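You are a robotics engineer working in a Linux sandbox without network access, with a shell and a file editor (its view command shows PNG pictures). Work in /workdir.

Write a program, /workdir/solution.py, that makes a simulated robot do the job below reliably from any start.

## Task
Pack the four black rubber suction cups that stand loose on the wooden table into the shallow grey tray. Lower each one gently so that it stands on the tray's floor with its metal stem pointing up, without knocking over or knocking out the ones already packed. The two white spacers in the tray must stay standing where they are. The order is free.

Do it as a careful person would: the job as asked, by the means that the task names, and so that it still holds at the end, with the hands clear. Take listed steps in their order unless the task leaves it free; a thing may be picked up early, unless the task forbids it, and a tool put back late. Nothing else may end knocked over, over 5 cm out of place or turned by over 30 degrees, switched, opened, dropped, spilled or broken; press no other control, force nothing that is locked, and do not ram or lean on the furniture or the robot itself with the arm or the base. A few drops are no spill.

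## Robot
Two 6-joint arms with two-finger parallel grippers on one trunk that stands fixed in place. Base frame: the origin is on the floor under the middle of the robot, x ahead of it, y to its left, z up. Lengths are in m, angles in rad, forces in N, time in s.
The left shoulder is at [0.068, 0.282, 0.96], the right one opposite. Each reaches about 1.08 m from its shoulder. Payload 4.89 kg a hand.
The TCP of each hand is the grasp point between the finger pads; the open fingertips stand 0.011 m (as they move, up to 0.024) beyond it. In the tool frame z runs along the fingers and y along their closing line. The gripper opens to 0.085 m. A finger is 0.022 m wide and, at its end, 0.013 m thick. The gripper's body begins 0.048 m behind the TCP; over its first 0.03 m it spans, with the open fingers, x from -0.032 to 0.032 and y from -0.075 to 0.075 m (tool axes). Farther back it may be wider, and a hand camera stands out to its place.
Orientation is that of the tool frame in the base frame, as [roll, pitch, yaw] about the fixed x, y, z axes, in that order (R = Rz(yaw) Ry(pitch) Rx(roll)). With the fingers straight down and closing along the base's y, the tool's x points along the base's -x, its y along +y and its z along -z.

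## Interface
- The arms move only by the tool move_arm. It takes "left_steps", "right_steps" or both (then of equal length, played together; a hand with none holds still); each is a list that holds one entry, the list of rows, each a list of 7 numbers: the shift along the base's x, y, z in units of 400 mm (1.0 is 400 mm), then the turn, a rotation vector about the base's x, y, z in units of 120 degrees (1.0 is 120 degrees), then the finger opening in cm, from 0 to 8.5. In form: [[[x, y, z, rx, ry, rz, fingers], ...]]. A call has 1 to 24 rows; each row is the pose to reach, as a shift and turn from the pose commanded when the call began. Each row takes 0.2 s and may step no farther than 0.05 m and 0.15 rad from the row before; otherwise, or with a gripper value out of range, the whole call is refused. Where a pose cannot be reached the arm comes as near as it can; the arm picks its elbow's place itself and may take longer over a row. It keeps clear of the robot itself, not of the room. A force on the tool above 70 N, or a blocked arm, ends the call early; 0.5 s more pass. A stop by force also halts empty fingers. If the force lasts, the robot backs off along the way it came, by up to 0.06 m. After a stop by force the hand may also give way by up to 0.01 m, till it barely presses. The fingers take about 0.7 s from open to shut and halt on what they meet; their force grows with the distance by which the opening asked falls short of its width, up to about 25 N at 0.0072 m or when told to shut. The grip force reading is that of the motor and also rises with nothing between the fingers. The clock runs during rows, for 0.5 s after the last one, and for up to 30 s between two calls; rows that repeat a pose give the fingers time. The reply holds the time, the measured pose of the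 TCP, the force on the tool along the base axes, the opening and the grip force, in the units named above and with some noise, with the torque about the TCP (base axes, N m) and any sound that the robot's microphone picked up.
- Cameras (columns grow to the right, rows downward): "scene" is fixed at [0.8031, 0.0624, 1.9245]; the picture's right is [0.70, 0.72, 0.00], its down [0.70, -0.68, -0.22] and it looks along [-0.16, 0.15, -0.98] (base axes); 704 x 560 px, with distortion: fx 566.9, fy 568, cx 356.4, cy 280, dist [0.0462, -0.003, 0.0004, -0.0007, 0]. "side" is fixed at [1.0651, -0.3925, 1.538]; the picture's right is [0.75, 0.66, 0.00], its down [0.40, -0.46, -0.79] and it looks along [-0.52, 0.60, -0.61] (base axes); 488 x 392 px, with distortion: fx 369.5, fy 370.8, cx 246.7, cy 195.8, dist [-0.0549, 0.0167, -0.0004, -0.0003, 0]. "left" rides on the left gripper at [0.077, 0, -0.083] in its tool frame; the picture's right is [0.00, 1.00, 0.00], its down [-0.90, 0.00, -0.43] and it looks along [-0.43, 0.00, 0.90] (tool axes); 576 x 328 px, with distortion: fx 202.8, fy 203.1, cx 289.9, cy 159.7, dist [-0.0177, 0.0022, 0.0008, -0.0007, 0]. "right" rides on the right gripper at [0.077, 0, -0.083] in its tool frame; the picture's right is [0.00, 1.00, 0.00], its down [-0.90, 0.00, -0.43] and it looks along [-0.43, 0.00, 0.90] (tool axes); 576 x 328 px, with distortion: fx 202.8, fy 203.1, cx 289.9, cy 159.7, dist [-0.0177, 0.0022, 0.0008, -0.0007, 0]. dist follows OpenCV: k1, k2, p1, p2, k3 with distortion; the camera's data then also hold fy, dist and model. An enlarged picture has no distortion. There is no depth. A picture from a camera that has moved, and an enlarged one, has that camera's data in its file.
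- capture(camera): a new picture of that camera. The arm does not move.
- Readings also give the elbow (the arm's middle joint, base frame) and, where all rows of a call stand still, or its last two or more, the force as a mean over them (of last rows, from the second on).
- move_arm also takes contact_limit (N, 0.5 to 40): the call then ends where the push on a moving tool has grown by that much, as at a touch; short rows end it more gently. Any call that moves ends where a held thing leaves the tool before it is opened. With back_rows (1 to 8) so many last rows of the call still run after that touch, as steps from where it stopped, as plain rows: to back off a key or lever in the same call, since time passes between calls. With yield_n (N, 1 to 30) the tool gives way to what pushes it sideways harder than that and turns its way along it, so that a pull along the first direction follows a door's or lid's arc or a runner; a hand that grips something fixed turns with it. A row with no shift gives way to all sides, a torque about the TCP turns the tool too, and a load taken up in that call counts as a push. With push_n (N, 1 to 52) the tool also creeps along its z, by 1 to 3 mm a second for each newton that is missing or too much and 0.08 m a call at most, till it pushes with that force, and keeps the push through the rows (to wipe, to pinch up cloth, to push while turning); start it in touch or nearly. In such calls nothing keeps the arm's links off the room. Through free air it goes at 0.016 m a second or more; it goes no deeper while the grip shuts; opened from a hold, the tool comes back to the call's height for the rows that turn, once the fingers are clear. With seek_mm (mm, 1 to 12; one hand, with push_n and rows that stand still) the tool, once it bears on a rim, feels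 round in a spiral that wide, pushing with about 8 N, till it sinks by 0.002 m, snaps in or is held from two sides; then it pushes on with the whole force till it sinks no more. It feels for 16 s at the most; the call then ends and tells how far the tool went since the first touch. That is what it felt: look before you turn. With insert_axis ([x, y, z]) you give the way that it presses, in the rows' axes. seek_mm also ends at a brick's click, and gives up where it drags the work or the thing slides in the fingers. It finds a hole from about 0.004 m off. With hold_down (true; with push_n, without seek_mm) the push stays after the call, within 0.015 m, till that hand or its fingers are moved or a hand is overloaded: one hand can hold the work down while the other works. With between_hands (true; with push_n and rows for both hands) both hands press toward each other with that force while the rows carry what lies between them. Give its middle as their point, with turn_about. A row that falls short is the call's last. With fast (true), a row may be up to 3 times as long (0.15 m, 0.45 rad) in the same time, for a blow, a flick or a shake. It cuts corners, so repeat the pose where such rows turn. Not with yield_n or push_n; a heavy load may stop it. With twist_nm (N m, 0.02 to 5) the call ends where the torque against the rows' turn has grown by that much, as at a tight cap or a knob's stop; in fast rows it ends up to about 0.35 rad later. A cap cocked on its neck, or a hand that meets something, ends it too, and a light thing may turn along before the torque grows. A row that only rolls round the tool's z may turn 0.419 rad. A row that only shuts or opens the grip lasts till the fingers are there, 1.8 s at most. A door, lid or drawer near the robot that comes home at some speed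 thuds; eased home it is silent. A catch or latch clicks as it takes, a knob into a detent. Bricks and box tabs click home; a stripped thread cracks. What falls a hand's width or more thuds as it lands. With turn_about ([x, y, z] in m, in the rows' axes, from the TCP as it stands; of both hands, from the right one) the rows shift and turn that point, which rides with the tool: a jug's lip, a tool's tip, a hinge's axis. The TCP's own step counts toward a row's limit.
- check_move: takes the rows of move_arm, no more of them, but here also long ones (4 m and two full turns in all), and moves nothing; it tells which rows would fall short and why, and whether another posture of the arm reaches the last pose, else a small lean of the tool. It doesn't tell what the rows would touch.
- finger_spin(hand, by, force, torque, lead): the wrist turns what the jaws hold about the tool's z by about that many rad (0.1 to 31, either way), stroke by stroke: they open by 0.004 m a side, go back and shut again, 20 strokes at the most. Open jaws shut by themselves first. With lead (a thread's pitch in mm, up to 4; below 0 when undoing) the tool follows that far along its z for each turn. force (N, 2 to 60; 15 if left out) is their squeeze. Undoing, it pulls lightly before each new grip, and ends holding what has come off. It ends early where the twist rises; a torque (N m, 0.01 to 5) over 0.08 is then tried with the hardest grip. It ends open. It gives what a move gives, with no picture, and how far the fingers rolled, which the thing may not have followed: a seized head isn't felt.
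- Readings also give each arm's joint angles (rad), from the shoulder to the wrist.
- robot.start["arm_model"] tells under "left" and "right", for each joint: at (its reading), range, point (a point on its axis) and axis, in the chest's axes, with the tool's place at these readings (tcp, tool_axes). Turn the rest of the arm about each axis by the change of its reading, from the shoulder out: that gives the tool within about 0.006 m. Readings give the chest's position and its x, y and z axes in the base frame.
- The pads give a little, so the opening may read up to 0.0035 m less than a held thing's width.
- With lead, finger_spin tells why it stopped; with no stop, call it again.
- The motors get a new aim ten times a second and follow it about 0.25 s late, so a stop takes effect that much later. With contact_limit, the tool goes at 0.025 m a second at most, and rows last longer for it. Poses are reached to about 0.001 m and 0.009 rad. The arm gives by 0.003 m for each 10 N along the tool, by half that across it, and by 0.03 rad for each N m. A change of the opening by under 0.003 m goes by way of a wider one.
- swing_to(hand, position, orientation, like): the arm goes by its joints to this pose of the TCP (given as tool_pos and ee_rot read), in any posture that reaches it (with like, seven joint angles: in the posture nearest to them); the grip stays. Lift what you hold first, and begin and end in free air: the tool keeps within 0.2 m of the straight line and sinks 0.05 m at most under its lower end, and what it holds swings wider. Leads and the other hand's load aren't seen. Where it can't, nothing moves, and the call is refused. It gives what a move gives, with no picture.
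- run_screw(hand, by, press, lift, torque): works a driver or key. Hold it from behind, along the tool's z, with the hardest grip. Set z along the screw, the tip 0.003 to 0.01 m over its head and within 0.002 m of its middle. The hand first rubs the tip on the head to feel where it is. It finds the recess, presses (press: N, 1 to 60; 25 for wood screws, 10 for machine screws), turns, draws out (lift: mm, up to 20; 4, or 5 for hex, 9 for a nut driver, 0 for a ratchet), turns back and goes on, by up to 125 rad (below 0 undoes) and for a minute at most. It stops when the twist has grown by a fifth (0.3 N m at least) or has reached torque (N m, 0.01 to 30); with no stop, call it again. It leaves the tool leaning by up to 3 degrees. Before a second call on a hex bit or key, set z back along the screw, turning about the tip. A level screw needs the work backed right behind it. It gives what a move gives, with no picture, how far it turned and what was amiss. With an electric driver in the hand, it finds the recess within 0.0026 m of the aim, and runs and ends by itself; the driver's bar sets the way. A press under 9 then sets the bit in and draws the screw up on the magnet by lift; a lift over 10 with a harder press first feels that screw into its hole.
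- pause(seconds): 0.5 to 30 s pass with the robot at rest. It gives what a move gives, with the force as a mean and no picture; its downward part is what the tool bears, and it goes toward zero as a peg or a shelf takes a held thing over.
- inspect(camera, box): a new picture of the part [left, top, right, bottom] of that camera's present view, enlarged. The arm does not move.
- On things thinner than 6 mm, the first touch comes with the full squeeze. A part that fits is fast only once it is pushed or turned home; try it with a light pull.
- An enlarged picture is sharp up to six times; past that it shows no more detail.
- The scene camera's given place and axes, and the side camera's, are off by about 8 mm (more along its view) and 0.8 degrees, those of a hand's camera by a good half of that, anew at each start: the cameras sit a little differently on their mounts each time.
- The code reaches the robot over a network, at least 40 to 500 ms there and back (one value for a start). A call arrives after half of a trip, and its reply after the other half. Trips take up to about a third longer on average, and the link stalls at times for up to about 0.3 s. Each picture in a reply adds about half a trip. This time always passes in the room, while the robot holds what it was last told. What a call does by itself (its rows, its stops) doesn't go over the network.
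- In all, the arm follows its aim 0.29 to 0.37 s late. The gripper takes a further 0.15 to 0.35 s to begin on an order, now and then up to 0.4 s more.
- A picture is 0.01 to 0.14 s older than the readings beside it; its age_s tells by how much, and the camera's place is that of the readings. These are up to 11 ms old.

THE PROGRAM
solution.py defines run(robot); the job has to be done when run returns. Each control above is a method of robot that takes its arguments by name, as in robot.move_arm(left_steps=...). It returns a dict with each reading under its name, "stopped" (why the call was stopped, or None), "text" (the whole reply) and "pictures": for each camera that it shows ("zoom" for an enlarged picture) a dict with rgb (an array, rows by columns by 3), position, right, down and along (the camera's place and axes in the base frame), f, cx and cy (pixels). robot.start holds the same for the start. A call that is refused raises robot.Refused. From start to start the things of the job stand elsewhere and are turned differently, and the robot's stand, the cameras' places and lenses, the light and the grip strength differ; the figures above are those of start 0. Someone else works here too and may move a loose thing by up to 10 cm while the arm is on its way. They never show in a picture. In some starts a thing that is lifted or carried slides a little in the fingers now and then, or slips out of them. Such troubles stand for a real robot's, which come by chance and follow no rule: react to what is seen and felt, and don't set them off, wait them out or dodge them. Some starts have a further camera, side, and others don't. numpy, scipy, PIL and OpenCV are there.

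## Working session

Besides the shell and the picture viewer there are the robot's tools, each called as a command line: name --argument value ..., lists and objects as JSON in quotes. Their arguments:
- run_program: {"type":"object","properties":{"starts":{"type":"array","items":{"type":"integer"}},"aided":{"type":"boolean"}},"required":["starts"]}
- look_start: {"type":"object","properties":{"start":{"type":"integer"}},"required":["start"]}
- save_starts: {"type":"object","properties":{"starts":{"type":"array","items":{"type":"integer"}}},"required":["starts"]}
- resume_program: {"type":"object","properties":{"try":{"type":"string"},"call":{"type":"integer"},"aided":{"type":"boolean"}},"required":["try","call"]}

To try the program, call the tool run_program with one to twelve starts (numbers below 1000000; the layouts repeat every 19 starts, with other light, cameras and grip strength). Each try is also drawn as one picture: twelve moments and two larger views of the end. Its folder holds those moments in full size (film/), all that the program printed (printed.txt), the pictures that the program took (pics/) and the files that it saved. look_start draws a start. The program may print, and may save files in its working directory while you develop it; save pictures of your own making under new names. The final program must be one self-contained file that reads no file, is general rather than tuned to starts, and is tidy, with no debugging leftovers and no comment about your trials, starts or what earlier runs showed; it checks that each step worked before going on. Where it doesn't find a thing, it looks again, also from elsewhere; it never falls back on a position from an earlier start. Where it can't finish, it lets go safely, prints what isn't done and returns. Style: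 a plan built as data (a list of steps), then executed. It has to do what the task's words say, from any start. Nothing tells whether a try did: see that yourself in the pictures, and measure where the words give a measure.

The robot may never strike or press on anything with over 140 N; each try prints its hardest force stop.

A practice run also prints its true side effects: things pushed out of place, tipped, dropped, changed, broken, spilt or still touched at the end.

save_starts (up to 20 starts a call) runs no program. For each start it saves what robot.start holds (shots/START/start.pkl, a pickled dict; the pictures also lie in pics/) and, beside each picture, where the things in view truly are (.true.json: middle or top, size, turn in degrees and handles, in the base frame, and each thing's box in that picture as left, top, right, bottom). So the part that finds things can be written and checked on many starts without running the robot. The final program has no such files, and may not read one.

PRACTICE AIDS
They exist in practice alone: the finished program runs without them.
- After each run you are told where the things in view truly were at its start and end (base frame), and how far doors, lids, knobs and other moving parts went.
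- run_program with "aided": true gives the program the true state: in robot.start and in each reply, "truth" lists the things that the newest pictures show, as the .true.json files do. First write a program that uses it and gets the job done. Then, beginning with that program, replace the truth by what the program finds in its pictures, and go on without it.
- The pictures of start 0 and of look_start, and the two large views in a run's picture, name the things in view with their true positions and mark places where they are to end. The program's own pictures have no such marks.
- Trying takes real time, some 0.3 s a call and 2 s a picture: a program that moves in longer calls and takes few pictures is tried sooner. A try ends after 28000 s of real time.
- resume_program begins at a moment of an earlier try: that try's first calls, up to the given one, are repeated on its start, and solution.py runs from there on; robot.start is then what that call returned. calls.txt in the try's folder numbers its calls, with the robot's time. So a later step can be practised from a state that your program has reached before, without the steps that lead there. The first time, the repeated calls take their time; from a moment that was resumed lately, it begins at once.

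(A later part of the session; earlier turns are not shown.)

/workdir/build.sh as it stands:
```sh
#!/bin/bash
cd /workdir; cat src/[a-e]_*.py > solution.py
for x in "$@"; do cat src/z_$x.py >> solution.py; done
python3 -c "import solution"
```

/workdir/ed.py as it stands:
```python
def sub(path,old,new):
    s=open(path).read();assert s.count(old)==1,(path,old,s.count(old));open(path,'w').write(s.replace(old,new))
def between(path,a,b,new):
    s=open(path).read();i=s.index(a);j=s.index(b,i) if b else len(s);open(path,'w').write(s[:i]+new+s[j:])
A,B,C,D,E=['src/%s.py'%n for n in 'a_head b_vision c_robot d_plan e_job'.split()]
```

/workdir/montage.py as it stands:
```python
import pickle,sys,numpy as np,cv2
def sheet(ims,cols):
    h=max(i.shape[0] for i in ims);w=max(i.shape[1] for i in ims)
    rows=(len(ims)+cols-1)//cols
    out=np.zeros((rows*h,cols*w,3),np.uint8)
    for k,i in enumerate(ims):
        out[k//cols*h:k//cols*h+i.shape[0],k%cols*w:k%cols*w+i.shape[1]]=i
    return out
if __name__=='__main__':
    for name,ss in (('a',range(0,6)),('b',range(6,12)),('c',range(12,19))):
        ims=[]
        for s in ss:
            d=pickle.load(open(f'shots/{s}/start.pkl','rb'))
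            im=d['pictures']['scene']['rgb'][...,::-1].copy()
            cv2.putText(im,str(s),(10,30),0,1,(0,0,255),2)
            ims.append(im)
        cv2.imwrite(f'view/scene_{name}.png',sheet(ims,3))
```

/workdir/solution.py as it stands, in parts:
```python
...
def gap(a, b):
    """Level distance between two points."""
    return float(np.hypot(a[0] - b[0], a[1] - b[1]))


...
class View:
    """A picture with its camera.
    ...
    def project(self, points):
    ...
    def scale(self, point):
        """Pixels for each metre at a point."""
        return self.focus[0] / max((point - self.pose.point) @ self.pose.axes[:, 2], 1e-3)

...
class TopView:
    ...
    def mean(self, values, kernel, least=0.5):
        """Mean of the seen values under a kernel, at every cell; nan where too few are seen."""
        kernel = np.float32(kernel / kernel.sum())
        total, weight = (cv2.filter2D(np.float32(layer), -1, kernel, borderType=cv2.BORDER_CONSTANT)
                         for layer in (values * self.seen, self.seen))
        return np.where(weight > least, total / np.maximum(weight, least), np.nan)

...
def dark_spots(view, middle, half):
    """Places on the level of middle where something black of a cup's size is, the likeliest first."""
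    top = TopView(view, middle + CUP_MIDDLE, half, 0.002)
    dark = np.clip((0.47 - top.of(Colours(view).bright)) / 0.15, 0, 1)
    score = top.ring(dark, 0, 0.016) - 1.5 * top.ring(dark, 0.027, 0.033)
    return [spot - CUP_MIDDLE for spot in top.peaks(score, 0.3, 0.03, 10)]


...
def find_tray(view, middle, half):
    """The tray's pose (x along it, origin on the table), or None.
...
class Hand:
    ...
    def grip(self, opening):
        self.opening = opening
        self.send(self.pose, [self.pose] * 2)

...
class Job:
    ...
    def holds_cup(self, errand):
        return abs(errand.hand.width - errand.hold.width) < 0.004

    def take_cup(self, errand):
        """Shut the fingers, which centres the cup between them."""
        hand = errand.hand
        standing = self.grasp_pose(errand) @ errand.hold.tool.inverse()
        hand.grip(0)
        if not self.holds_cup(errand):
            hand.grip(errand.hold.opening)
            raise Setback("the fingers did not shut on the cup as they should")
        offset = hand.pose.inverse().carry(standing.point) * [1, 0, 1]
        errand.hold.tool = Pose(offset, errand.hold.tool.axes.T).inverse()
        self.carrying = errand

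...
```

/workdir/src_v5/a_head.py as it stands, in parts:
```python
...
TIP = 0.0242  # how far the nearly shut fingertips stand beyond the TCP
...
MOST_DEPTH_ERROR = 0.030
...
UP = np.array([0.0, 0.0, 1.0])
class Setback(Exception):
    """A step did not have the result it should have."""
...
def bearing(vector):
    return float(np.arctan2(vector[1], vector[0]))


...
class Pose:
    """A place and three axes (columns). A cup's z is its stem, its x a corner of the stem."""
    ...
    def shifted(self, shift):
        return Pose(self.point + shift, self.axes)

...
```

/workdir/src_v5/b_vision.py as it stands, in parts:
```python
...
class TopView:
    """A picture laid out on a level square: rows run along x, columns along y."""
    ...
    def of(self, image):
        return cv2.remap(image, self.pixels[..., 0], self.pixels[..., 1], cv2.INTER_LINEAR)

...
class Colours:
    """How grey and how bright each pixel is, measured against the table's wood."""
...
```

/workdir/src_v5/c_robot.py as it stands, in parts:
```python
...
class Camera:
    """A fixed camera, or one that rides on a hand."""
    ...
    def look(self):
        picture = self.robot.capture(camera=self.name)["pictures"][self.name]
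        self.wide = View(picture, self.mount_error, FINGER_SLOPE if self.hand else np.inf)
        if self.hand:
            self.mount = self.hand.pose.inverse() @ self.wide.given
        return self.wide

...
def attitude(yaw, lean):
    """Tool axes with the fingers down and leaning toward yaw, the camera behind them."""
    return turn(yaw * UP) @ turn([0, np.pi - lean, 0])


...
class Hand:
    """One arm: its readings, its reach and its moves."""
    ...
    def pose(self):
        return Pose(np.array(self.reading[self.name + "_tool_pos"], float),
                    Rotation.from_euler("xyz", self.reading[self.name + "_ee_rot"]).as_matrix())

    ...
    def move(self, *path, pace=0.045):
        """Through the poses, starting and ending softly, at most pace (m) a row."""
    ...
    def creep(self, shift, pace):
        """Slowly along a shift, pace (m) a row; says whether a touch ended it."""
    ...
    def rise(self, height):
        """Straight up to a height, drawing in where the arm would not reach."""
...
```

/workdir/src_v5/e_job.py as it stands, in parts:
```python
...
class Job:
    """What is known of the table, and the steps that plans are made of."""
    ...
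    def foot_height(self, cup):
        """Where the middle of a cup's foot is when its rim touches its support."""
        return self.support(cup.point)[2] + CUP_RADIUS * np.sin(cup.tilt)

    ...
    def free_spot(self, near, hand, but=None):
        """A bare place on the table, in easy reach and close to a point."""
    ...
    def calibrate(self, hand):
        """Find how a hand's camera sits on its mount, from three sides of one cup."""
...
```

save_starts --starts '[2141,2142,2143,2144,2145,2146,2147,2148,2149,2150,2151,2152,2153,2154,2155,2156,2157,2158,2159,2160]'

```text
shots/2141: start.pkl, pics/000_scene.true.json, pics/000_right.true.json, pics/000_left.true.json, pics/000_side.true.json
shots/2142: start.pkl, pics/000_scene.true.json, pics/000_right.true.json, pics/000_left.true.json, pics/000_side.true.json
shots/2143: start.pkl, pics/000_scene.true.json, pics/000_right.true.json, pics/000_left.true.json, pics/000_side.true.json
shots/2144: start.pkl, pics/000_scene.true.json, pics/000_right.true.json, pics/000_left.true.json, pics/000_side.true.json
shots/2145: start.pkl, pics/000_scene.true.json, pics/000_right.true.json, pics/000_left.true.json, pics/000_side.true.json
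shots/2146: start.pkl, pics/000_scene.true.json, pics/000_right.true.json, pics/000_left.true.json, pics/000_side.true.json
shots/2147: start.pkl, pics/000_scene.true.json, pics/000_right.true.json, pics/000_left.true.json, pics/000_side.true.json
shots/2148: start.pkl, pics/000_scene.true.json, pics/000_right.true.json, pics/000_left.true.json, pics/000_side.true.json
shots/2149: start.pkl, pics/000_scene.true.json, pics/000_right.true.json, pics/000_left.true.json, pics/000_side.true.json
shots/2150: start.pkl, pics/000_scene.true.json, pics/000_right.true.json, pics/000_left.true.json, pics/000_side.true.json
shots/2151: start.pkl, pics/000_scene.true.json, pics/000_right.true.json, pics/000_left.true.json, pics/000_side.true.json
shots/2152: start.pkl, pics/000_scene.true.json, pics/000_right.true.json, pics/000_left.true.json, pics/000_side.true.json
shots/2153: start.pkl, pics/000_scene.true.json, pics/000_right.true.json, pics/000_left.true.json, pics/000_side.true.json
shots/2154: start.pkl, pics/000_scene.true.json, pics/000_right.true.json, pics/000_left.true.json, pics/000_side.true.json
shots/2155: start.pkl, pics/000_scene.true.json, pics/000_right.true.json, pics/000_left.true.json, pics/000_side.true.json
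shots/2156: start.pkl, pics/000_scene.true.json, pics/000_right.true.json, pics/000_left.true.json, pics/000_side.true.json
shots/2157: start.pkl, pics/000_scene.true.json, pics/000_right.true.json, pics/000_left.true.json, pics/000_side.true.json
shots/2158: start.pkl, pics/000_scene.true.json, pics/000_right.true.json, pics/000_left.true.json, pics/000_side.true.json
shots/2159: start.pkl, pics/000_scene.true.json, pics/000_right.true.json, pics/000_left.true.json, pics/000_side.true.json
shots/2160: start.pkl, pics/000_scene.true.json, pics/000_right.true.json, pics/000_left.true.json, pics/000_side.true.json
```

```bash
cd /workdir; cat > t_many.py <<'EOF'
import sys,json,pickle,numpy as np,cv2
import solution as S
rows={}
for s in range(2001,2161):
    st=pickle.load(open(f'shots/{s}/start.pkl','rb'));r={}
    for cam in('scene','left','right'):
        v=S.View(st['pictures'][cam],np.zeros(6),np.inf if cam=='scene' else S.FINGER_SLOPE)
        th=json.load(open(f'shots/{s}/pics/000_{cam}.true.json'))['things']
        rgb=cv2.GaussianBlur(v.rgb,(0,0),1.5)+8
        yellow=np.log(rgb[...,:2].mean(axis=2)/rgb[...,2]);value=rgb.max(axis=2);lit=value>.6*np.percentile(value,90)
        wood=lit&(yellow>np.percentile(yellow[lit],90)-.2)
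        m=np.median(v.rgb[wood],axis=0)
        g=v.rgb.mean(axis=2);noise=np.median(np.abs(g-cv2.GaussianBlur(g,(0,0),1))[wood])
        gr=np.hypot(*np.gradient(g));sharp=np.percentile(gr,99.7)/np.percentile(np.hypot(*np.gradient(cv2.GaussianBlur(g,(0,0),2))),99.7)
        off=[]
        for t in th:
            if t['name']=='spare suction cup' and 'box' in t:
                b=np.array(t['box'],float);c=np.array(t['centre'])
                if b[0]>2 and b[1]>2 and b[2]<v.size[0]-3 and b[3]<v.size[1]-3: off.append(((b[:2]+b[2:])/2-.5-v.project(c))/v.scale(c))
        r[cam]=dict(wood=m.max(),blue=m[2],yel=np.log(m[:2].mean()/m[2]),red=np.log(m[0]/m[1]),noise=noise/m.max(),sharp=sharp,off=1000*np.linalg.norm(np.mean(off,axis=0)) if off else np.nan)
        if cam=='scene':
            mid=np.array([.7,0,.92]);t=S.find_tray(v,mid,.7);tt=[x for x in th if x['name']=='seal tray']
            r['tray']=None if t is None else S.gap(t.point,tt[0]['top']) if tt else -1
            sp=S.dark_spots(v,mid,.9)
            r['cups']=sum(any(S.gap(p,x['centre'])<.06 for p in sp) for x in th if x['name']=='spare suction cup')
            r['ncups']=sum(x['name']=='spare suction cup' for x in th)
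    rows[s]=r
pickle.dump(rows,open('many.pkl','wb'))
print('tray none',[s for s,r in rows.items() if r['tray'] is None],'far',[(s,round(r['tray'],3)) for s,r in rows.items() if r['tray'] and r['tray']>.04])
print('cups missed',[(s,r['cups'],r['ncups']) for s,r in rows.items() if r['cups']<r['ncups']])
for cam in('scene','left','right'):
    for k in('wood','yel','red','noise','sharp','off'):
        a=sorted((r[cam][k],s) for s,r in rows.items() if not np.isnan(r[cam][k]))
        print(cam,k,[(s,round(float(x),3)) for x,s in a[:2]],round(float(a[len(a)//2][0]),3),[(s,round(float(x),3)) for x,s in a[-2:]])
EOF
timeout 570 python3 t_many.py
```

```text
tray none [] far []
cups missed []
scene wood [(2107, 160.0), (2153, 180.0)] 217.0 [(2055, 255.0), (2159, 255.0)]
scene yel [(2138, 0.172), (2094, 0.211)] 0.342 [(2109, 0.461), (2077, 0.494)]
scene red [(2138, -0.033), (2130, -0.028)] 0.073 [(2018, 0.168), (2077, 0.183)]
scene noise [(2055, 0.002), (2010, 0.002)] 0.004 [(2153, 0.005), (2122, 0.005)]
scene sharp [(2036, 2.22), (2062, 2.28)] 2.714 [(2051, 3.419), (2069, 3.444)]
scene off [(2093, 1.709), (2065, 1.881)] 12.165 [(2129, 29.07), (2111, 31.968)]
left wood [(2143, 168.0), (2065, 179.0)] 233.0 [(2114, 255.0), (2142, 255.0)]
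left yel [(2088, 0.068), (2106, 0.121)] 0.33 [(2007, 0.453), (2121, 0.453)]
left red [(2068, 0.0), (2071, 0.0)] 0.059 [(2084, 0.13), (2149, 0.135)]
left noise [(2071, 0.002), (2009, 0.002)] 0.004 [(2094, 0.006), (2001, 0.006)]
left sharp [(2005, 1.791), (2015, 1.803)] 2.443 [(2076, 3.235), (2068, 3.245)]
left off [(2010, 0.392), (2100, 0.606)] 7.707 [(2013, 18.873), (2062, 20.466)]
right wood [(2067, 177.0), (2151, 179.0)] 227.0 [(2087, 255.0), (2101, 255.0)]
right yel [(2053, 0.215), (2107, 0.229)] 0.344 [(2002, 0.473), (2010, 0.474)]
right red [(2053, -0.017), (2142, -0.005)] 0.069 [(2002, 0.145), (2010, 0.164)]
right noise [(2087, 0.002), (2123, 0.002)] 0.004 [(2115, 0.006), (2104, 0.006)]
right sharp [(2138, 1.809), (2048, 1.81)] 2.463 [(2147, 3.298), (2046, 3.314)]
right off [(2097, 0.425), (2098, 0.516)] 8.316 [(2136, 21.64), (2031, 21.664)]
```

```bash
cd /workdir; cat > /tmp/t5.py <<'EOF'
import sys;sys.path.insert(0,'/workdir')
import pickle,numpy as np,cv2
from montage import sheet
rows=pickle.load(open('many.pkl','rb'))
ims=[]
for cam in('left','right'):
    a=sorted(rows,key=lambda s:-rows[s][cam]['blue'])[:4];b=sorted(rows,key=lambda s:rows[s][cam]['yel'])[:2]
    print(cam,[(s,s%19,int(rows[s][cam]['blue']),round(float(rows[s][cam]['yel']),2)) for s in a+b])
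    for s in a+b:
        im=cv2.resize(cv2.imread(f'shots/{s}/pics/000_{cam}.png'),None,fx=.55,fy=.55,interpolation=cv2.INTER_AREA)
        cv2.putText(im,f'{s} {cam}',(5,18),0,.6,(0,0,255),2);ims.append(im)
cv2.imwrite('view/ext.png',sheet(ims,4))
EOF
python3 /tmp/t5.py
```

```text
left [(2106, 16, 226, 0.12), (2068, 16, 214, 0.18), (2114, 5, 214, 0.18), (2009, 14, 211, 0.19), (2088, 17, 192, 0.07), (2106, 16, 226, 0.12)]
right [(2004, 9, 195, 0.25), (2087, 16, 194, 0.27), (2139, 11, 189, 0.27), (2039, 6, 188, 0.29), (2053, 1, 188, 0.21), (2107, 17, 165, 0.23)]
```

View /workdir/view/ext.png

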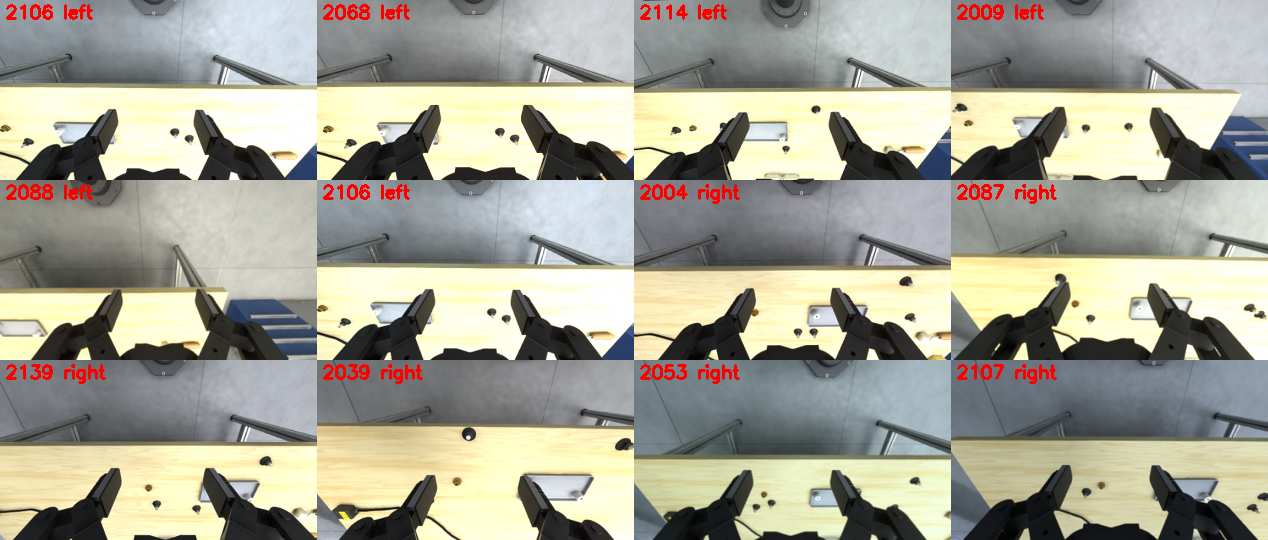

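run_program --starts '[2106,2068,2114,2009,2088,2087,2138,2053,2111,2031,2062,2055]'

```text
start 2106: the program ran to its end; ended at 221 s after 111 calls; force stops 0; side effects: none; picture: runs/032_start2106/film.png
truly, at the start (base frame, m): spare suction cup middle [0.779, 0.175, 0.934], turned -168.0 degrees; seal tray top [0.75, -0.243, 0.924], turned -90.0 degrees; spare suction cup middle [0.743, 0.112, 0.934], turned 104.0 degrees; spare suction cup middle [0.623, -0.6, 0.934], turned 20.0 degrees; spare suction cup middle [0.808, -0.511, 0.934], turned 136.0 degrees; white nylon spacer middle [0.775, -0.158, 0.936], turned -90.0 degrees; white nylon spacer middle [0.725, -0.328, 0.936], turned -90.0 degrees
truly, at the end (base frame, m): spare suction cup middle [0.733, -0.186, 0.938], turned 168.0 degrees; seal tray top [0.75, -0.243, 0.924], turned -90.0 degrees; spare suction cup middle [0.769, -0.224, 0.938], turned 106.0 degrees; spare suction cup middle [0.731, -0.263, 0.938], turned 44.0 degrees; spare suction cup middle [0.768, -0.303, 0.938], turned 159.0 degrees; white nylon spacer middle [0.775, -0.158, 0.936], turned -90.0 degrees; white nylon spacer middle [0.725, -0.328, 0.936], turned -90.0 degrees
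truly, parts that move: roller wheel turns from 0 (shut) to 360 (open) degrees: 0 at the start, 0 to 0 on the way, 0 at the end
All four cups stand in the tray.

start 2068: the program ran to its end; ended at 214 s after 115 calls; force stops 0; side effects: none; picture: runs/032_start2068/film.png
truly, at the start (base frame, m): spare suction cup middle [0.779, 0.175, 0.934], turned -168.0 degrees; seal tray top [0.75, -0.243, 0.924], turned -90.0 degrees; spare suction cup middle [0.743, 0.112, 0.934], turned 103.0 degrees; spare suction cup middle [0.623, -0.6, 0.934], turned 20.0 degrees; spare suction cup middle [0.808, -0.511, 0.934], turned 136.0 degrees; white nylon spacer middle [0.775, -0.158, 0.936], turned -90.0 degrees; white nylon spacer middle [0.725, -0.328, 0.936], turned -90.0 degrees; brass thumb nut middle [0.73, -0.563, 0.928], turned -90.0 degrees; grey seal tray middle [0.75, -0.243, 0.927], turned -90.0 degrees
truly, at the end (base frame, m): spare suction cup middle [0.733, -0.185, 0.938], turned 167.0 degrees; seal tray top [0.751, -0.243, 0.924], turned -90.0 degrees; spare suction cup middle [0.769, -0.224, 0.938], turned 107.0 degrees; spare suction cup middle [0.732, -0.264, 0.938], turned 44.0 degrees; spare suction cup middle [0.767, -0.301, 0.938], turned 161.0 degrees; white nylon spacer middle [0.776, -0.158, 0.936], turned -90.0 degrees; white nylon spacer middle [0.726, -0.328, 0.936], turned -90.0 degrees
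truly, parts that move: roller wheel turns from 0 (shut) to 360 (open) degrees: 0 at the start, 0 to 0 on the way, 0 at the end
All four cups stand in the tray.

start 2114: the program ran to its end; ended at 200 s after 107 calls; force stops 0; side effects: none; picture: runs/032_start2114/film.png
truly, at the start (base frame, m): spare suction cup middle [0.582, 0.158, 0.934], turned -32.0 degrees; seal tray top [0.7, -0.072, 0.924], turned -90.0 degrees; spare suction cup middle [0.821, 0.026, 0.934], turned 10.0 degrees; spare suction cup middle [0.694, -0.478, 0.934], turned 78.0 degrees; spare suction cup middle [0.67, -0.248, 0.934], turned -156.0 degrees; white nylon spacer middle [0.725, 0.013, 0.936], turned -90.0 degrees; white nylon spacer middle [0.675, -0.157, 0.936], turned -90.0 degrees; brass thumb nut middle [0.68, -0.392, 0.928], turned -90.0 degrees
truly, at the end (base frame, m): spare suction cup middle [0.683, -0.014, 0.938], turned -57.0 degrees; seal tray top [0.7, -0.072, 0.924], turned -90.0 degrees; spare suction cup middle [0.719, -0.054, 0.938], turned -2.0 degrees; spare suction cup middle [0.72, -0.131, 0.938], turned 114.0 degrees; spare suction cup middle [0.683, -0.092, 0.938], turned -122.0 degrees; white nylon spacer middle [0.725, 0.013, 0.936], turned -90.0 degrees; white nylon spacer middle [0.675, -0.157, 0.936], turned -90.0 degrees; brass thumb nut middle [0.68, -0.392, 0.928], turned -90.0 degrees
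truly, parts that move: roller wheel turns from 0 (shut) to 360 (open) degrees: 0 at the start, 0 to 0 on the way, 0 at the end
All four cups stand in the tray.

start 2009: the program ran to its end; ended at 225 s after 124 calls; force stops 0; side effects: none; picture: runs/032_start2009/film.png
truly, at the start (base frame, m): spare suction cup middle [0.762, 0.377, 0.934], turned -140.0 degrees; seal tray top [0.77, 0.0, 0.924], turned -90.0 degrees; spare suction cup middle [0.772, 0.191, 0.934], turned -109.0 degrees; spare suction cup middle [0.669, -0.308, 0.934], turned -45.0 degrees; spare suction cup middle [0.9, -0.012, 0.934], turned 61.0 degrees; white nylon spacer middle [0.795, 0.085, 0.936], turned -90.0 degrees; white nylon spacer middle [0.745, -0.085, 0.936], turned -90.0 degrees; brass thumb nut middle [0.75, -0.32, 0.928], turned -90.0 degrees; grey seal tray middle [0.77, 0.0, 0.927], turned -90.0 degrees
truly, at the end (base frame, m): spare suction cup middle [0.754, 0.052, 0.938], turned -163.0 degrees; seal tray top [0.77, 0.0, 0.924], turned -90.0 degrees; spare suction cup middle [0.791, 0.015, 0.938], turned -119.0 degrees; spare suction cup middle [0.791, -0.063, 0.938], turned -64.0 degrees; spare suction cup middle [0.753, -0.025, 0.938], turned 60.0 degrees; white nylon spacer middle [0.795, 0.085, 0.936], turned -90.0 degrees; white nylon spacer middle [0.745, -0.085, 0.936], turned -90.0 degrees
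truly, parts that move: roller wheel turns from 0 (shut) to 360 (open) degrees: 0 at the start, 0 to 0 on the way, 0 at the end
All four cups stand in the tray.

start 2088: the program ran to its end; ended at 283 s after 138 calls; force stops 0; side effects: none; picture: runs/032_start2088/film.png
truly, at the start (base frame, m): spare suction cup middle [0.909, 0.24, 0.934], turned -89.0 degrees; seal tray top [0.8, -0.097, 0.924], turned -90.0 degrees; spare suction cup middle [0.842, 0.248, 0.934], turned 142.0 degrees; spare suction cup middle [0.719, -0.541, 0.934], turned 157.0 degrees; spare suction cup middle [0.816, -0.477, 0.934], turned 0.0 degrees; white nylon spacer middle [0.825, -0.012, 0.936], turned -90.0 degrees; white nylon spacer middle [0.775, -0.182, 0.936], turned -90.0 degrees; brass thumb nut middle [0.78, -0.417, 0.928], turned -90.0 degrees; grey seal tray middle [0.8, -0.097, 0.927], turned -90.0 degrees
truly, at the end (base frame, m): spare suction cup middle [0.821, -0.083, 0.938], turned -125.0 degrees; seal tray top [0.8, -0.098, 0.924], turned -90.0 degrees; spare suction cup middle [0.783, -0.043, 0.938], turned 102.0 degrees; spare suction cup middle [0.785, -0.122, 0.938], turned 173.0 degrees; spare suction cup middle [0.822, -0.161, 0.938], turned 49.0 degrees; white nylon spacer middle [0.825, -0.013, 0.936], turned -90.0 degrees; white nylon spacer middle [0.775, -0.182, 0.936], turned -90.0 degrees
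truly, parts that move: roller wheel turns from 0 (shut) to 360 (open) degrees: 0 at the start, 0 to 0 on the way, 0 at the end
reach_for_cup: the cup is not seen where it was
All four cups stand in the tray.

start 2087: the program ran to its end; ended at 373 s after 176 calls; force stops 0; side effects: none; picture: runs/032_start2087/film.png
truly, at the start (base frame, m): spare suction cup middle [0.779, 0.175, 0.934], turned -168.0 degrees; seal tray top [0.75, -0.243, 0.924], turned -90.0 degrees; spare suction cup middle [0.743, 0.112, 0.934], turned 104.0 degrees; spare suction cup middle [0.623, -0.6, 0.934], turned 20.0 degrees; spare suction cup middle [0.808, -0.511, 0.934], turned 136.0 degrees; white nylon spacer middle [0.775, -0.158, 0.936], turned -90.0 degrees; white nylon spacer middle [0.725, -0.328, 0.936], turned -90.0 degrees; brass thumb nut middle [0.73, -0.563, 0.928], turned -90.0 degrees; grey seal tray middle [0.75, -0.243, 0.927], turned -90.0 degrees
truly, at the end (base frame, m): spare suction cup middle [0.734, -0.187, 0.938], turned 169.0 degrees; seal tray top [0.75, -0.243, 0.924], turned -90.0 degrees; spare suction cup middle [0.769, -0.227, 0.938], turned 107.0 degrees; spare suction cup middle [0.768, -0.306, 0.938], turned 38.0 degrees; spare suction cup middle [0.736, -0.265, 0.938], turned 163.0 degrees; white nylon spacer middle [0.775, -0.158, 0.936], turned -90.0 degrees; white nylon spacer middle [0.725, -0.328, 0.936], turned -90.0 degrees
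truly, parts that move: roller wheel turns from 0 (shut) to 360 (open) degrees: 0 at the start, 0 to 0 on the way, 0 at the end
take_cup: the fingers did not shut on the cup as they should
take_cup: the fingers did not shut on the cup as they should
All four cups stand in the tray.

start 2138: the program ran to its end; ended at 214 s after 107 calls; force stops 0; side effects: none; picture: runs/032_start2138/film.png
truly, at the start (base frame, m): spare suction cup middle [0.894, 0.409, 0.934], turned 151.0 degrees; seal tray top [0.75, 0.2, 0.924], turned -90.0 degrees; spare suction cup middle [0.658, 0.216, 0.934], turned 168.0 degrees; spare suction cup middle [0.871, -0.038, 0.934], turned -159.0 degrees; spare suction cup middle [0.762, -0.025, 0.934], turned 28.0 degrees; white nylon spacer middle [0.775, 0.285, 0.936], turned -90.0 degrees; white nylon spacer middle [0.725, 0.115, 0.936], turned -90.0 degrees; brass thumb nut middle [0.73, -0.12, 0.928], turned -90.0 degrees; grey seal tray middle [0.75, 0.2, 0.927], turned -90.0 degrees
truly, at the end (base frame, m): spare suction cup middle [0.767, 0.216, 0.938], turned 134.0 degrees; seal tray top [0.75, 0.2, 0.924], turned -90.0 degrees; spare suction cup middle [0.732, 0.257, 0.938], turned -162.0 degrees; spare suction cup middle [0.769, 0.141, 0.938], turned -157.0 degrees; spare suction cup middle [0.732, 0.18, 0.938], turned 85.0 degrees; white nylon spacer middle [0.775, 0.285, 0.936], turned -90.0 degrees; white nylon spacer middle [0.725, 0.115, 0.936], turned -90.0 degrees
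truly, parts that move: roller wheel turns from 0 (shut) to 360 (open) degrees: 0 at the start, 0 to 0 on the way, 0 at the end
All four cups stand in the tray.

start 2053: the program ran to its end; ended at 305 s after 160 calls; force stops 0; side effects: none; picture: runs/032_start2053/film.png
truly, at the start (base frame, m): spare suction cup middle [0.704, 0.198, 0.934], turned 123.0 degrees; seal tray top [0.8, -0.135, 0.924], turned -90.0 degrees; spare suction cup middle [0.874, 0.178, 0.934], turned -139.0 degrees; spare suction cup middle [0.866, -0.503, 0.934], turned -175.0 degrees; spare suction cup middle [0.837, -0.427, 0.934], turned 145.0 degrees; white nylon spacer middle [0.825, -0.05, 0.936], turned -90.0 degrees; white nylon spacer middle [0.775, -0.22, 0.936], turned -90.0 degrees; brass thumb nut middle [0.78, -0.455, 0.928], turned -90.0 degrees
truly, at the end (base frame, m): spare suction cup middle [0.781, -0.078, 0.938], turned 117.0 degrees; seal tray top [0.8, -0.135, 0.924], turned -90.0 degrees; spare suction cup middle [0.819, -0.116, 0.938], turned 172.0 degrees; spare suction cup middle [0.818, -0.194, 0.938], turned -133.0 degrees; spare suction cup middle [0.783, -0.156, 0.938], turned 171.0 degrees; white nylon spacer middle [0.825, -0.05, 0.936], turned -90.0 degrees; white nylon spacer middle [0.775, -0.22, 0.936], turned -90.0 degrees
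truly, parts that move: roller wheel turns from 0 (shut) to 360 (open) degrees: 0 at the start, 0 to 0 on the way, 0 at the end
carry_cup: stopped in row 11 (right hand): the held thing left the tool; the commanded pose is now the measured one
carry_cup: stopped in row 9 (left hand): the held thing left the tool; the commanded pose is now the measured one
All four cups stand in the tray.

start 2111: the program ran to its end; ended at 249 s after 139 calls; force stops 0; side effects: none; picture: runs/032_start2111/film.png
truly, at the start (base frame, m): spare suction cup middle [0.625, -0.14, 0.934], turned 38.0 degrees; seal tray top [0.8, -0.227, 0.924], turned -90.0 degrees; spare suction cup middle [0.65, 0.074, 0.934], turned -73.0 degrees; spare suction cup middle [0.679, -0.381, 0.934], turned 27.0 degrees; spare suction cup middle [0.775, -0.611, 0.934], turned -121.0 degrees; white nylon spacer middle [0.825, -0.142, 0.936], turned -90.0 degrees; white nylon spacer middle [0.775, -0.312, 0.936], turned -90.0 degrees; brass thumb nut middle [0.78, -0.547, 0.928], turned -90.0 degrees; grey seal tray middle [0.8, -0.227, 0.927], turned -90.0 degrees
truly, at the end (base frame, m): spare suction cup middle [0.818, -0.207, 0.938], turned 46.0 degrees; seal tray top [0.8, -0.227, 0.924], turned -90.0 degrees; spare suction cup middle [0.781, -0.169, 0.938], turned -72.0 degrees; spare suction cup middle [0.782, -0.247, 0.938], turned 43.0 degrees; spare suction cup middle [0.818, -0.286, 0.938], turned -82.0 degrees; white nylon spacer middle [0.825, -0.142, 0.936], turned -90.0 degrees; white nylon spacer middle [0.775, -0.312, 0.936], turned -90.0 degrees
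carry_cup: stopped in row 15 (right hand): the held thing left the tool; the commanded pose is now the measured one
All four cups stand in the tray.

start 2031: the program ran to its end; ended at 247 s after 124 calls; force stops 0; side effects: none; picture: runs/032_start2031/film.png
truly, at the start (base frame, m): spare suction cup middle [0.909, 0.24, 0.934], turned -89.0 degrees; seal tray top [0.8, -0.097, 0.924], turned -90.0 degrees; spare suction cup middle [0.842, 0.248, 0.934], turned 142.0 degrees; spare suction cup middle [0.719, -0.541, 0.934], turned 157.0 degrees; spare suction cup middle [0.816, -0.477, 0.934], turned 0.0 degrees; white nylon spacer middle [0.825, -0.012, 0.936], turned -90.0 degrees; white nylon spacer middle [0.775, -0.182, 0.936], turned -90.0 degrees; brass thumb nut middle [0.78, -0.417, 0.928], turned -90.0 degrees; grey seal tray middle [0.8, -0.097, 0.927], turned -90.0 degrees
truly, at the end (base frame, m): spare suction cup middle [0.819, -0.082, 0.938], turned -124.0 degrees; seal tray top [0.799, -0.097, 0.924], turned -90.0 degrees; spare suction cup middle [0.782, -0.043, 0.938], turned 132.0 degrees; spare suction cup middle [0.781, -0.12, 0.938], turned 172.0 degrees; spare suction cup middle [0.818, -0.159, 0.938], turned 49.0 degrees; white nylon spacer middle [0.824, -0.012, 0.936], turned -90.0 degrees; white nylon spacer middle [0.774, -0.182, 0.936], turned -90.0 degrees
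truly, parts that move: roller wheel turns from 0 (shut) to 360 (open) degrees: 0 at the start, 0 to 0 on the way, 0 at the end
All four cups stand in the tray.

start 2062: the program ran to its end; ended at 236 s after 127 calls; force stops 0; side effects: none; picture: runs/032_start2062/film.png
truly, at the start (base frame, m): spare suction cup middle [0.894, 0.409, 0.934], turned 151.0 degrees; seal tray top [0.75, 0.2, 0.924], turned -90.0 degrees; spare suction cup middle [0.658, 0.216, 0.934], turned 168.0 degrees; spare suction cup middle [0.871, -0.038, 0.934], turned -159.0 degrees; spare suction cup middle [0.762, -0.025, 0.934], turned 28.0 degrees; white nylon spacer middle [0.775, 0.285, 0.936], turned -90.0 degrees; white nylon spacer middle [0.725, 0.115, 0.936], turned -90.0 degrees; brass thumb nut middle [0.73, -0.12, 0.928], turned -90.0 degrees; grey seal tray middle [0.75, 0.2, 0.927], turned -90.0 degrees
truly, at the end (base frame, m): spare suction cup middle [0.768, 0.217, 0.938], turned 135.0 degrees; seal tray top [0.75, 0.2, 0.924], turned -90.0 degrees; spare suction cup middle [0.732, 0.256, 0.938], turned -163.0 degrees; spare suction cup middle [0.769, 0.137, 0.938], turned -157.0 degrees; spare suction cup middle [0.732, 0.176, 0.938], turned 70.0 degrees; white nylon spacer middle [0.775, 0.285, 0.936], turned -90.0 degrees; white nylon spacer middle [0.725, 0.115, 0.936], turned -90.0 degrees
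truly, parts that move: roller wheel turns from 0 (shut) to 360 (open) degrees: 0 at the start, 0 to 0 on the way, 0 at the end
carry_cup: stopped in row 11 (left hand): the held thing left the tool; the commanded pose is now the measured one
All four cups stand in the tray.

start 2055: the program ran to its end; ended at 215 s after 107 calls; force stops 0; side effects: none; picture: runs/032_start2055/film.png
truly, at the start (base frame, m): spare suction cup middle [0.86, 0.269, 0.934], turned 115.0 degrees; seal tray top [0.75, 0.174, 0.924], turned -90.0 degrees; spare suction cup middle [0.671, 0.4, 0.934], turned -166.0 degrees; spare suction cup middle [0.844, -0.043, 0.934], turned -116.0 degrees; spare suction cup middle [0.871, 0.127, 0.934], turned -108.0 degrees; white nylon spacer middle [0.775, 0.259, 0.936], turned -90.0 degrees; white nylon spacer middle [0.725, 0.089, 0.936], turned -90.0 degrees; brass thumb nut middle [0.73, -0.146, 0.928], turned -90.0 degrees; grey seal tray middle [0.75, 0.174, 0.927], turned -90.0 degrees; roller wheel middle [0.88, 0.55, 0.936], turned to 0.0 degrees (shut 0.0, open 360.0)
truly, at the end (base frame, m): spare suction cup middle [0.767, 0.192, 0.938], turned 132.0 degrees; seal tray top [0.75, 0.174, 0.924], turned -90.0 degrees; spare suction cup middle [0.731, 0.23, 0.938], turned -165.0 degrees; spare suction cup middle [0.769, 0.114, 0.938], turned -98.0 degrees; spare suction cup middle [0.731, 0.153, 0.938], turned -110.0 degrees; white nylon spacer middle [0.775, 0.259, 0.936], turned -90.0 degrees; white nylon spacer middle [0.725, 0.089, 0.936], turned -90.0 degrees
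truly, parts that move: roller wheel turns from 0 (shut) to 360 (open) degrees: 0 at the start, 0 to 0 on the way, 0 at the end
All four cups stand in the tray.
```

```bash
cd /workdir; ./build.sh dev; python3 - <<'EOF'
s=open('solution.py').read()
s=s.replace("""        if not self.holds_cup(errand):
            hand.grip(errand.hold.opening)""","""        print('    shut', hand.width, hand.reading['text'][:200].replace(chr(10),' '))
        if not self.holds_cup(errand):
            hand.grip(errand.hold.opening)""")
open('solution.py','w').write(s)
EOF
sed -n 36,50p runs/032_start2087/calls.txt
```

```text
36 70.4 s inspect
37 72.9 s move_arm
38 75.0 s move_arm
39 76.9 s move_arm
40 78.6 s move_arm
41 81.0 s move_arm
42 86.1 s move_arm
43 86.3 s capture
44 87.8 s inspect
45 88.4 s inspect
46 89.0 s inspect
47 89.7 s inspect
48 96.2 s move_arm
49 96.4 s capture
50 104.8 s move_arm
```

run_program --starts '[2087]'

```text
start 2087: the program ran to its end; ended at 251 s after 120 calls; force stops 0; side effects: none; picture: runs/033_start2087/film.png
truly, at the start (base frame, m): spare suction cup middle [0.779, 0.175, 0.934], turned -168.0 degrees; seal tray top [0.75, -0.243, 0.924], turned -90.0 degrees; spare suction cup middle [0.743, 0.112, 0.934], turned 104.0 degrees; spare suction cup middle [0.623, -0.6, 0.934], turned 20.0 degrees; spare suction cup middle [0.808, -0.511, 0.934], turned 136.0 degrees; white nylon spacer middle [0.775, -0.158, 0.936], turned -90.0 degrees; white nylon spacer middle [0.725, -0.328, 0.936], turned -90.0 degrees; brass thumb nut middle [0.73, -0.563, 0.928], turned -90.0 degrees; grey seal tray middle [0.75, -0.243, 0.927], turned -90.0 degrees
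truly, at the end (base frame, m): spare suction cup middle [0.733, -0.187, 0.938], turned 168.0 degrees; seal tray top [0.75, -0.244, 0.924], turned -90.0 degrees; spare suction cup middle [0.77, -0.227, 0.938], turned 105.0 degrees; spare suction cup middle [0.734, -0.266, 0.938], turned 44.0 degrees; spare suction cup middle [0.77, -0.304, 0.938], turned 159.0 degrees; white nylon spacer middle [0.776, -0.159, 0.936], turned -90.0 degrees; white nylon spacer middle [0.725, -0.329, 0.936], turned -90.0 degrees
truly, parts that move: roller wheel turns from 0 (shut) to 360 (open) degrees: 0 at the start, 0 to 0 on the way, 0 at the end
All four cups stand in the tray.
```

```bash
cd /workdir; cat > solution.py <<'EOF'
def run(robot):
    s = robot.start
    print({k: s[k] for k in s if k.startswith("right_") and "joint" not in k and "elbow" not in k}, s["clock"], s["stopped"])
    print(s["text"][:200])
    r = robot.pause(seconds=1.0)
    print(r["right_opening"], r["right_grasp_force"])
    robot.inspect(camera="right", box=[230, 130, 350, 250])
EOF
grep -n "shut" runs/033_start2087/trace.txt | cut -c1-160; sed -n 28,41p runs/032_start2087/calls.txt | tr '\n' ';'; head -3 runs/032_start2087/calls.txt
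```

```text
18:    shut 0.0105 clock: 76.3 left_tool_pos: [0.3802, 0.4516, 1.2011] left_ee_rot: [3.142, 0.0, 3.141] left_contact_force: [-0.4, -0.5, 0.1] left_mean force: [
32:    shut 0.0104 clock: 116.0 left_tool_pos: [0.3802, 0.4516, 1.2011] left_ee_rot: [3.142, 0.0, 3.141] left_contact_force: [-0.1, 0.1, 0.1] left_mean force: [
46:    shut 0.0102 clock: 158.5 left_tool_pos: [0.3802, 0.4516, 1.2011] left_ee_rot: [3.142, 0.0, 3.141] left_contact_force: [0.5, -0.8, -0.4] left_mean force: 
60:    shut 0.0103 clock: 198.7 left_tool_pos: [0.3802, 0.4516, 1.2011] left_ee_rot: [3.142, 0.0, 3.141] left_contact_force: [-0.4, -0.2, -0.3] left_mean force:
28 52.5 s move_arm;29 52.7 s capture;30 61.8 s move_arm;31 62.0 s capture;32 62.4 s inspect;33 66.9 s move_arm;34 67.1 s inspect;35 70.2 s move_arm;36 70.4 s inspect;37 72.9 s move_arm;38 75.0 s move_arm;39 76.9 s move_arm;40 78.6 s move_arm;41 81.0 s move_arm;1 2.3 s move_arm
2 4.8 s move_arm
3 5.0 s capture
```

resume_program --try "032_start2087" --call 37

```text
start 2087: the program ran to its end; ended at 74 s after 2 calls; force stops 0; side effects: none; picture: runs/034_start2087/film.png
truly, at the start (base frame, m): spare suction cup middle [0.779, 0.175, 0.934], turned -168.0 degrees; seal tray top [0.75, -0.243, 0.924], turned -90.0 degrees; spare suction cup middle [0.743, 0.112, 0.934], turned 104.0 degrees; spare suction cup middle [0.623, -0.6, 0.934], turned 20.0 degrees; spare suction cup middle [0.808, -0.511, 0.934], turned 136.0 degrees; white nylon spacer middle [0.775, -0.158, 0.936], turned -90.0 degrees; white nylon spacer middle [0.725, -0.328, 0.936], turned -90.0 degrees; brass thumb nut middle [0.73, -0.563, 0.928], turned -90.0 degrees; grey seal tray middle [0.75, -0.243, 0.927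], turned -90.0 degrees
truly, at the end (base frame, m): spare suction cup middle [0.779, 0.175, 0.934], turned -168.0 degrees; seal tray top [0.75, -0.243, 0.924], turned -90.0 degrees; spare suction cup middle [0.743, 0.112, 0.934], turned 104.0 degrees; spare suction cup middle [0.663, -0.677, 0.934], turned 27.0 degrees; spare suction cup middle [0.808, -0.511, 0.934], turned 136.0 degrees; white nylon spacer middle [0.775, -0.158, 0.936], turned -90.0 degrees; white nylon spacer middle [0.725, -0.328, 0.936], turned -90.0 degrees; grey seal tray middle [0.75, -0.243, 0.927], turned -90.0 degrees; roller wheel middle [0.88, 0.5, 0.936], turned to 0.0 degrees (shut 0.0, open 360.0); vacuum clamp middle [1.172, -0.001, 0.93], turned -90.0 degrees
truly, parts that move: roller wheel turns from 0 (shut) to 360 (open) degrees: 0 at the start, 0 to 0 on the way, 0 at the end
{'right_tool_pos': [0.7366, 0.1104, 0.9776], 'right_ee_rot': [-3.14, 0.174, -2.934], 'right_contact_force': [-0.7, 0.2, 0.1], 'right_mean force': [0.17, 0.06, 0.09], 'right_ft_torque': [0.01, 0.05, -0.01], 'right_opening': 0.0306, 'right_grasp_force': 0.2} 71.9 None
clock: 71.9
left_tool_pos: [0.3801, 0.4512, 1.2007]
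left_ee_rot: [3.142, 0.0, 3.141]
left_contact_force: [-1.2, -0.2, 0.7]
left_mean force: [0.19, 0.03, -0.02]
left_ft_torque: [0.0, -0.02, -0.01]
left
0.0306 0.0
```

```bash
cd /workdir; cp final_v5.py solution.py; sed -n 1,28p runs/032_start2087/calls.txt | tr '\n' ';'; echo; ls runs/032_start2087/film; ls runs/032_start2087/pics/*.png | sed 's/.*\///' | head -24 | tr '\n' ' '; cut -c1-200 runs/033_start2087/trace.txt | sed -n 6,12p;  sed -n 1,28p runs/033_start2087/calls.txt | tr '\n' ';'
```

```text
1 2.3 s move_arm;2 4.8 s move_arm;3 5.0 s capture;4 6.6 s inspect;5 7.2 s inspect;6 7.8 s inspect;7 8.5 s inspect;8 14.0 s move_arm;9 14.2 s capture;10 14.6 s inspect;11 18.3 s move_arm;12 22.2 s move_arm;13 24.8 s move_arm;14 27.8 s move_arm;15 28.0 s capture;16 28.4 s inspect;17 31.0 s move_arm;18 35.1 s move_arm;19 35.4 s capture;20 35.8 s inspect;21 38.3 s move_arm;22 41.5 s move_arm;23 41.7 s capture;24 42.1 s inspect;25 44.7 s move_arm;26 48.8 s move_arm;27 49.0 s capture;28 52.5 s move_arm;
00_0s.png
01_22s.png
02_49s.png
03_73s.png
04_96s.png
05_119s.png
06_145s.png
07_175s.png
08_224s.png
09_270s.png
10_340s.png
11_373s.png
000_left.png 000_right.png 000_scene.png 000_side.png 003_scene.png 004_zoom.png 005_zoom.png 006_zoom.png 007_zoom.png 010_right.png 011_zoom.png 018_right.png 019_zoom.png 023_right.png 024_zoom.png 028_right.png 029_zoom.png 033_right.png 035_right.png 038_right.png 039_zoom.png 042_zoom.png 044_zoom.png 054_scene.png     measure right [614.9, -596.3, 922.1] -> [617.7, -599.5, 914.0] t0.3 y50 q1.00
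feel_level clock 29.7 cpu 0.1 right [638.4, -691.0, 1010.1] w7.1 F[-0.6, -1.5, 1.5] level 0.9203 tray [733.3, -213.8, 920.3] 90.1 spacers [] loose [[617.7, -599.5], [770.6, 201.0], [734.9, 138.0], [80
    measure right [617.7, -595.5, 920.3] -> [619.6, -596.5, 914.3] t0.4 y50 q1.00
    measure right [615.6, -602.5, 920.3] -> [618.4, -602.5, 913.8] t0.4 y50 q1.00
calibrate clock 40.2 cpu 1.7 right [659.5, -579.2, 1002.7] w30.3 F[0.5, 0.7, 0.3] mount [0.7, 6.4, -3.9, -3.2, -0.5, -0.6]
inspect_tray clock 54.9 cpu 3.6 level 0.9203 tray [750.6, -244.7, 920.3] 89.5 spacers [[775.6, -157.7], [722.6, -327.7]] loose [[622.5, -600.1], [770.6, 201.0], [734.9, 138.0], [801.6, -481.6]] packed
packing_plan clock 54.9 cpu 3.9
1 2.3 s move_arm;2 4.8 s move_arm;3 5.0 s capture;4 6.6 s inspect;5 7.1 s inspect;6 7.7 s inspect;7 8.4 s inspect;8 14.3 s move_arm;9 14.5 s capture;10 14.9 s inspect;11 18.7 s move_arm;12 23.4 s move_arm;13 27.2 s move_arm;14 29.7 s move_arm;15 32.6 s move_arm;16 32.8 s capture;17 33.2 s inspect;18 35.9 s move_arm;19 40.2 s move_arm;20 40.5 s capture;21 40.8 s inspect;22 43.5 s move_arm;23 47.2 s move_arm;24 47.5 s capture;25 50.7 s move_arm;26 50.9 s capture;27 54.9 s move_arm;28 55.2 s capture;
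```

View /workdir/runs/032_start2087/film.png

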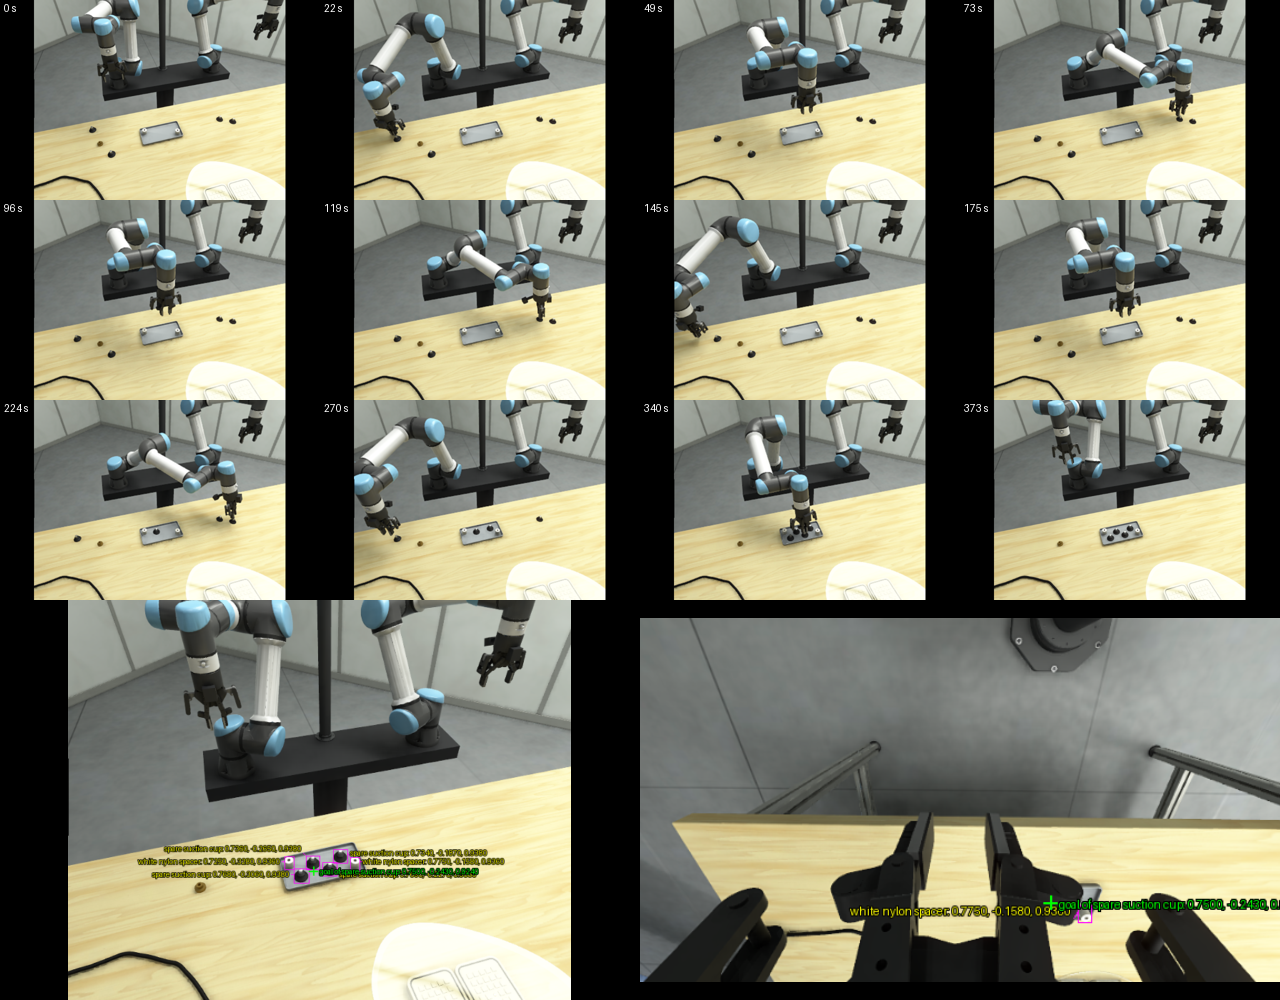

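```bash
cd /workdir; python3 - <<'EOF'
from ed import *
between(E,'    def feel_level(','    def calibrate(','''    def check_bare(self, hand, spot):
        """From above a spot on the table, see that no cup has been put there."""
        view = hand.camera.look()
        top = TopView(view, spot, 0.024, 0.002)
        if np.mean(top.seen & (top.of(Colours(view).bright) < 0.4)) > 0.03:
            raise Setback("something stands where the table is to be felt")

    def feel_level(self, hand, cup):
        """Touch the bare table beside a cup with shut fingers to learn its height."""
        spot = self.free_spot(cup.point, hand) + (cup.point[2] - self.foot_height(cup)) * UP
        over = Pose(spot + (TIP + MOST_DEPTH_ERROR) * UP, attitude(bearing(spot - hand.base), 0))
        hand.opening = 0.008
        hand.move(over.shifted(0.035 * UP), pace=0.03)
        self.check_bare(hand, spot)
        hand.move(over, pace=0.03)
        touched = hand.creep(-2 * MOST_DEPTH_ERROR * UP, 0.0008)
        level = hand.pose.point[2] - TIP
        hand.rise(level + 0.09)
        if not touched or level > spot[2] + MOST_DEPTH_ERROR - 0.003:
            raise Setback("the table was not felt where it was seen")
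        self.check_bare(hand, spot)
        self.tray.point[2] = self.chart.middle[2] = self.level = level
        self.level_felt = True

''')
EOF
cat > src/z_bare.py <<'EOF'


def run(robot):
    job = Job(robot); hand = job.hands[1]
    spot = np.append(hand.pose.point[:2], 0.914)
    print("tool", hand.pose.point)
    for shift in ([0, 0, 0], [0, 0, -0.012], [-0.03, 0, -0.012], [-0.04, -0.04, -0.012]):
        hand.opening = 0.008
        hand.move(Pose(np.append(spot[:2], robot.start["right_tool_pos"][2]) + shift, hand.pose.axes), pace=0.03)
        at = np.append(hand.pose.point[:2], 0.914)
        view = hand.camera.look(); top = TopView(view, at, 0.024, 0.002); b = top.of(Colours(view).bright)
        print(shift, "dark share", np.mean(top.seen & (b < 0.4)), "seen", top.seen.mean(), "least", b[top.seen].min())
EOF
python3 - <<'EOF'
s=open('/workdir/src/z_bare.py').read().replace('job = Job(robot); hand = job.hands[1]','hand = Hand.__new__(Hand); hand.robot, hand.name, hand.reading = robot, "right", robot.start; hand.camera = Camera(robot, "right", hand)')
open('/workdir/src/z_bare.py','w').write(s)
EOF
./build.sh bare
```

```text
(no output)
```

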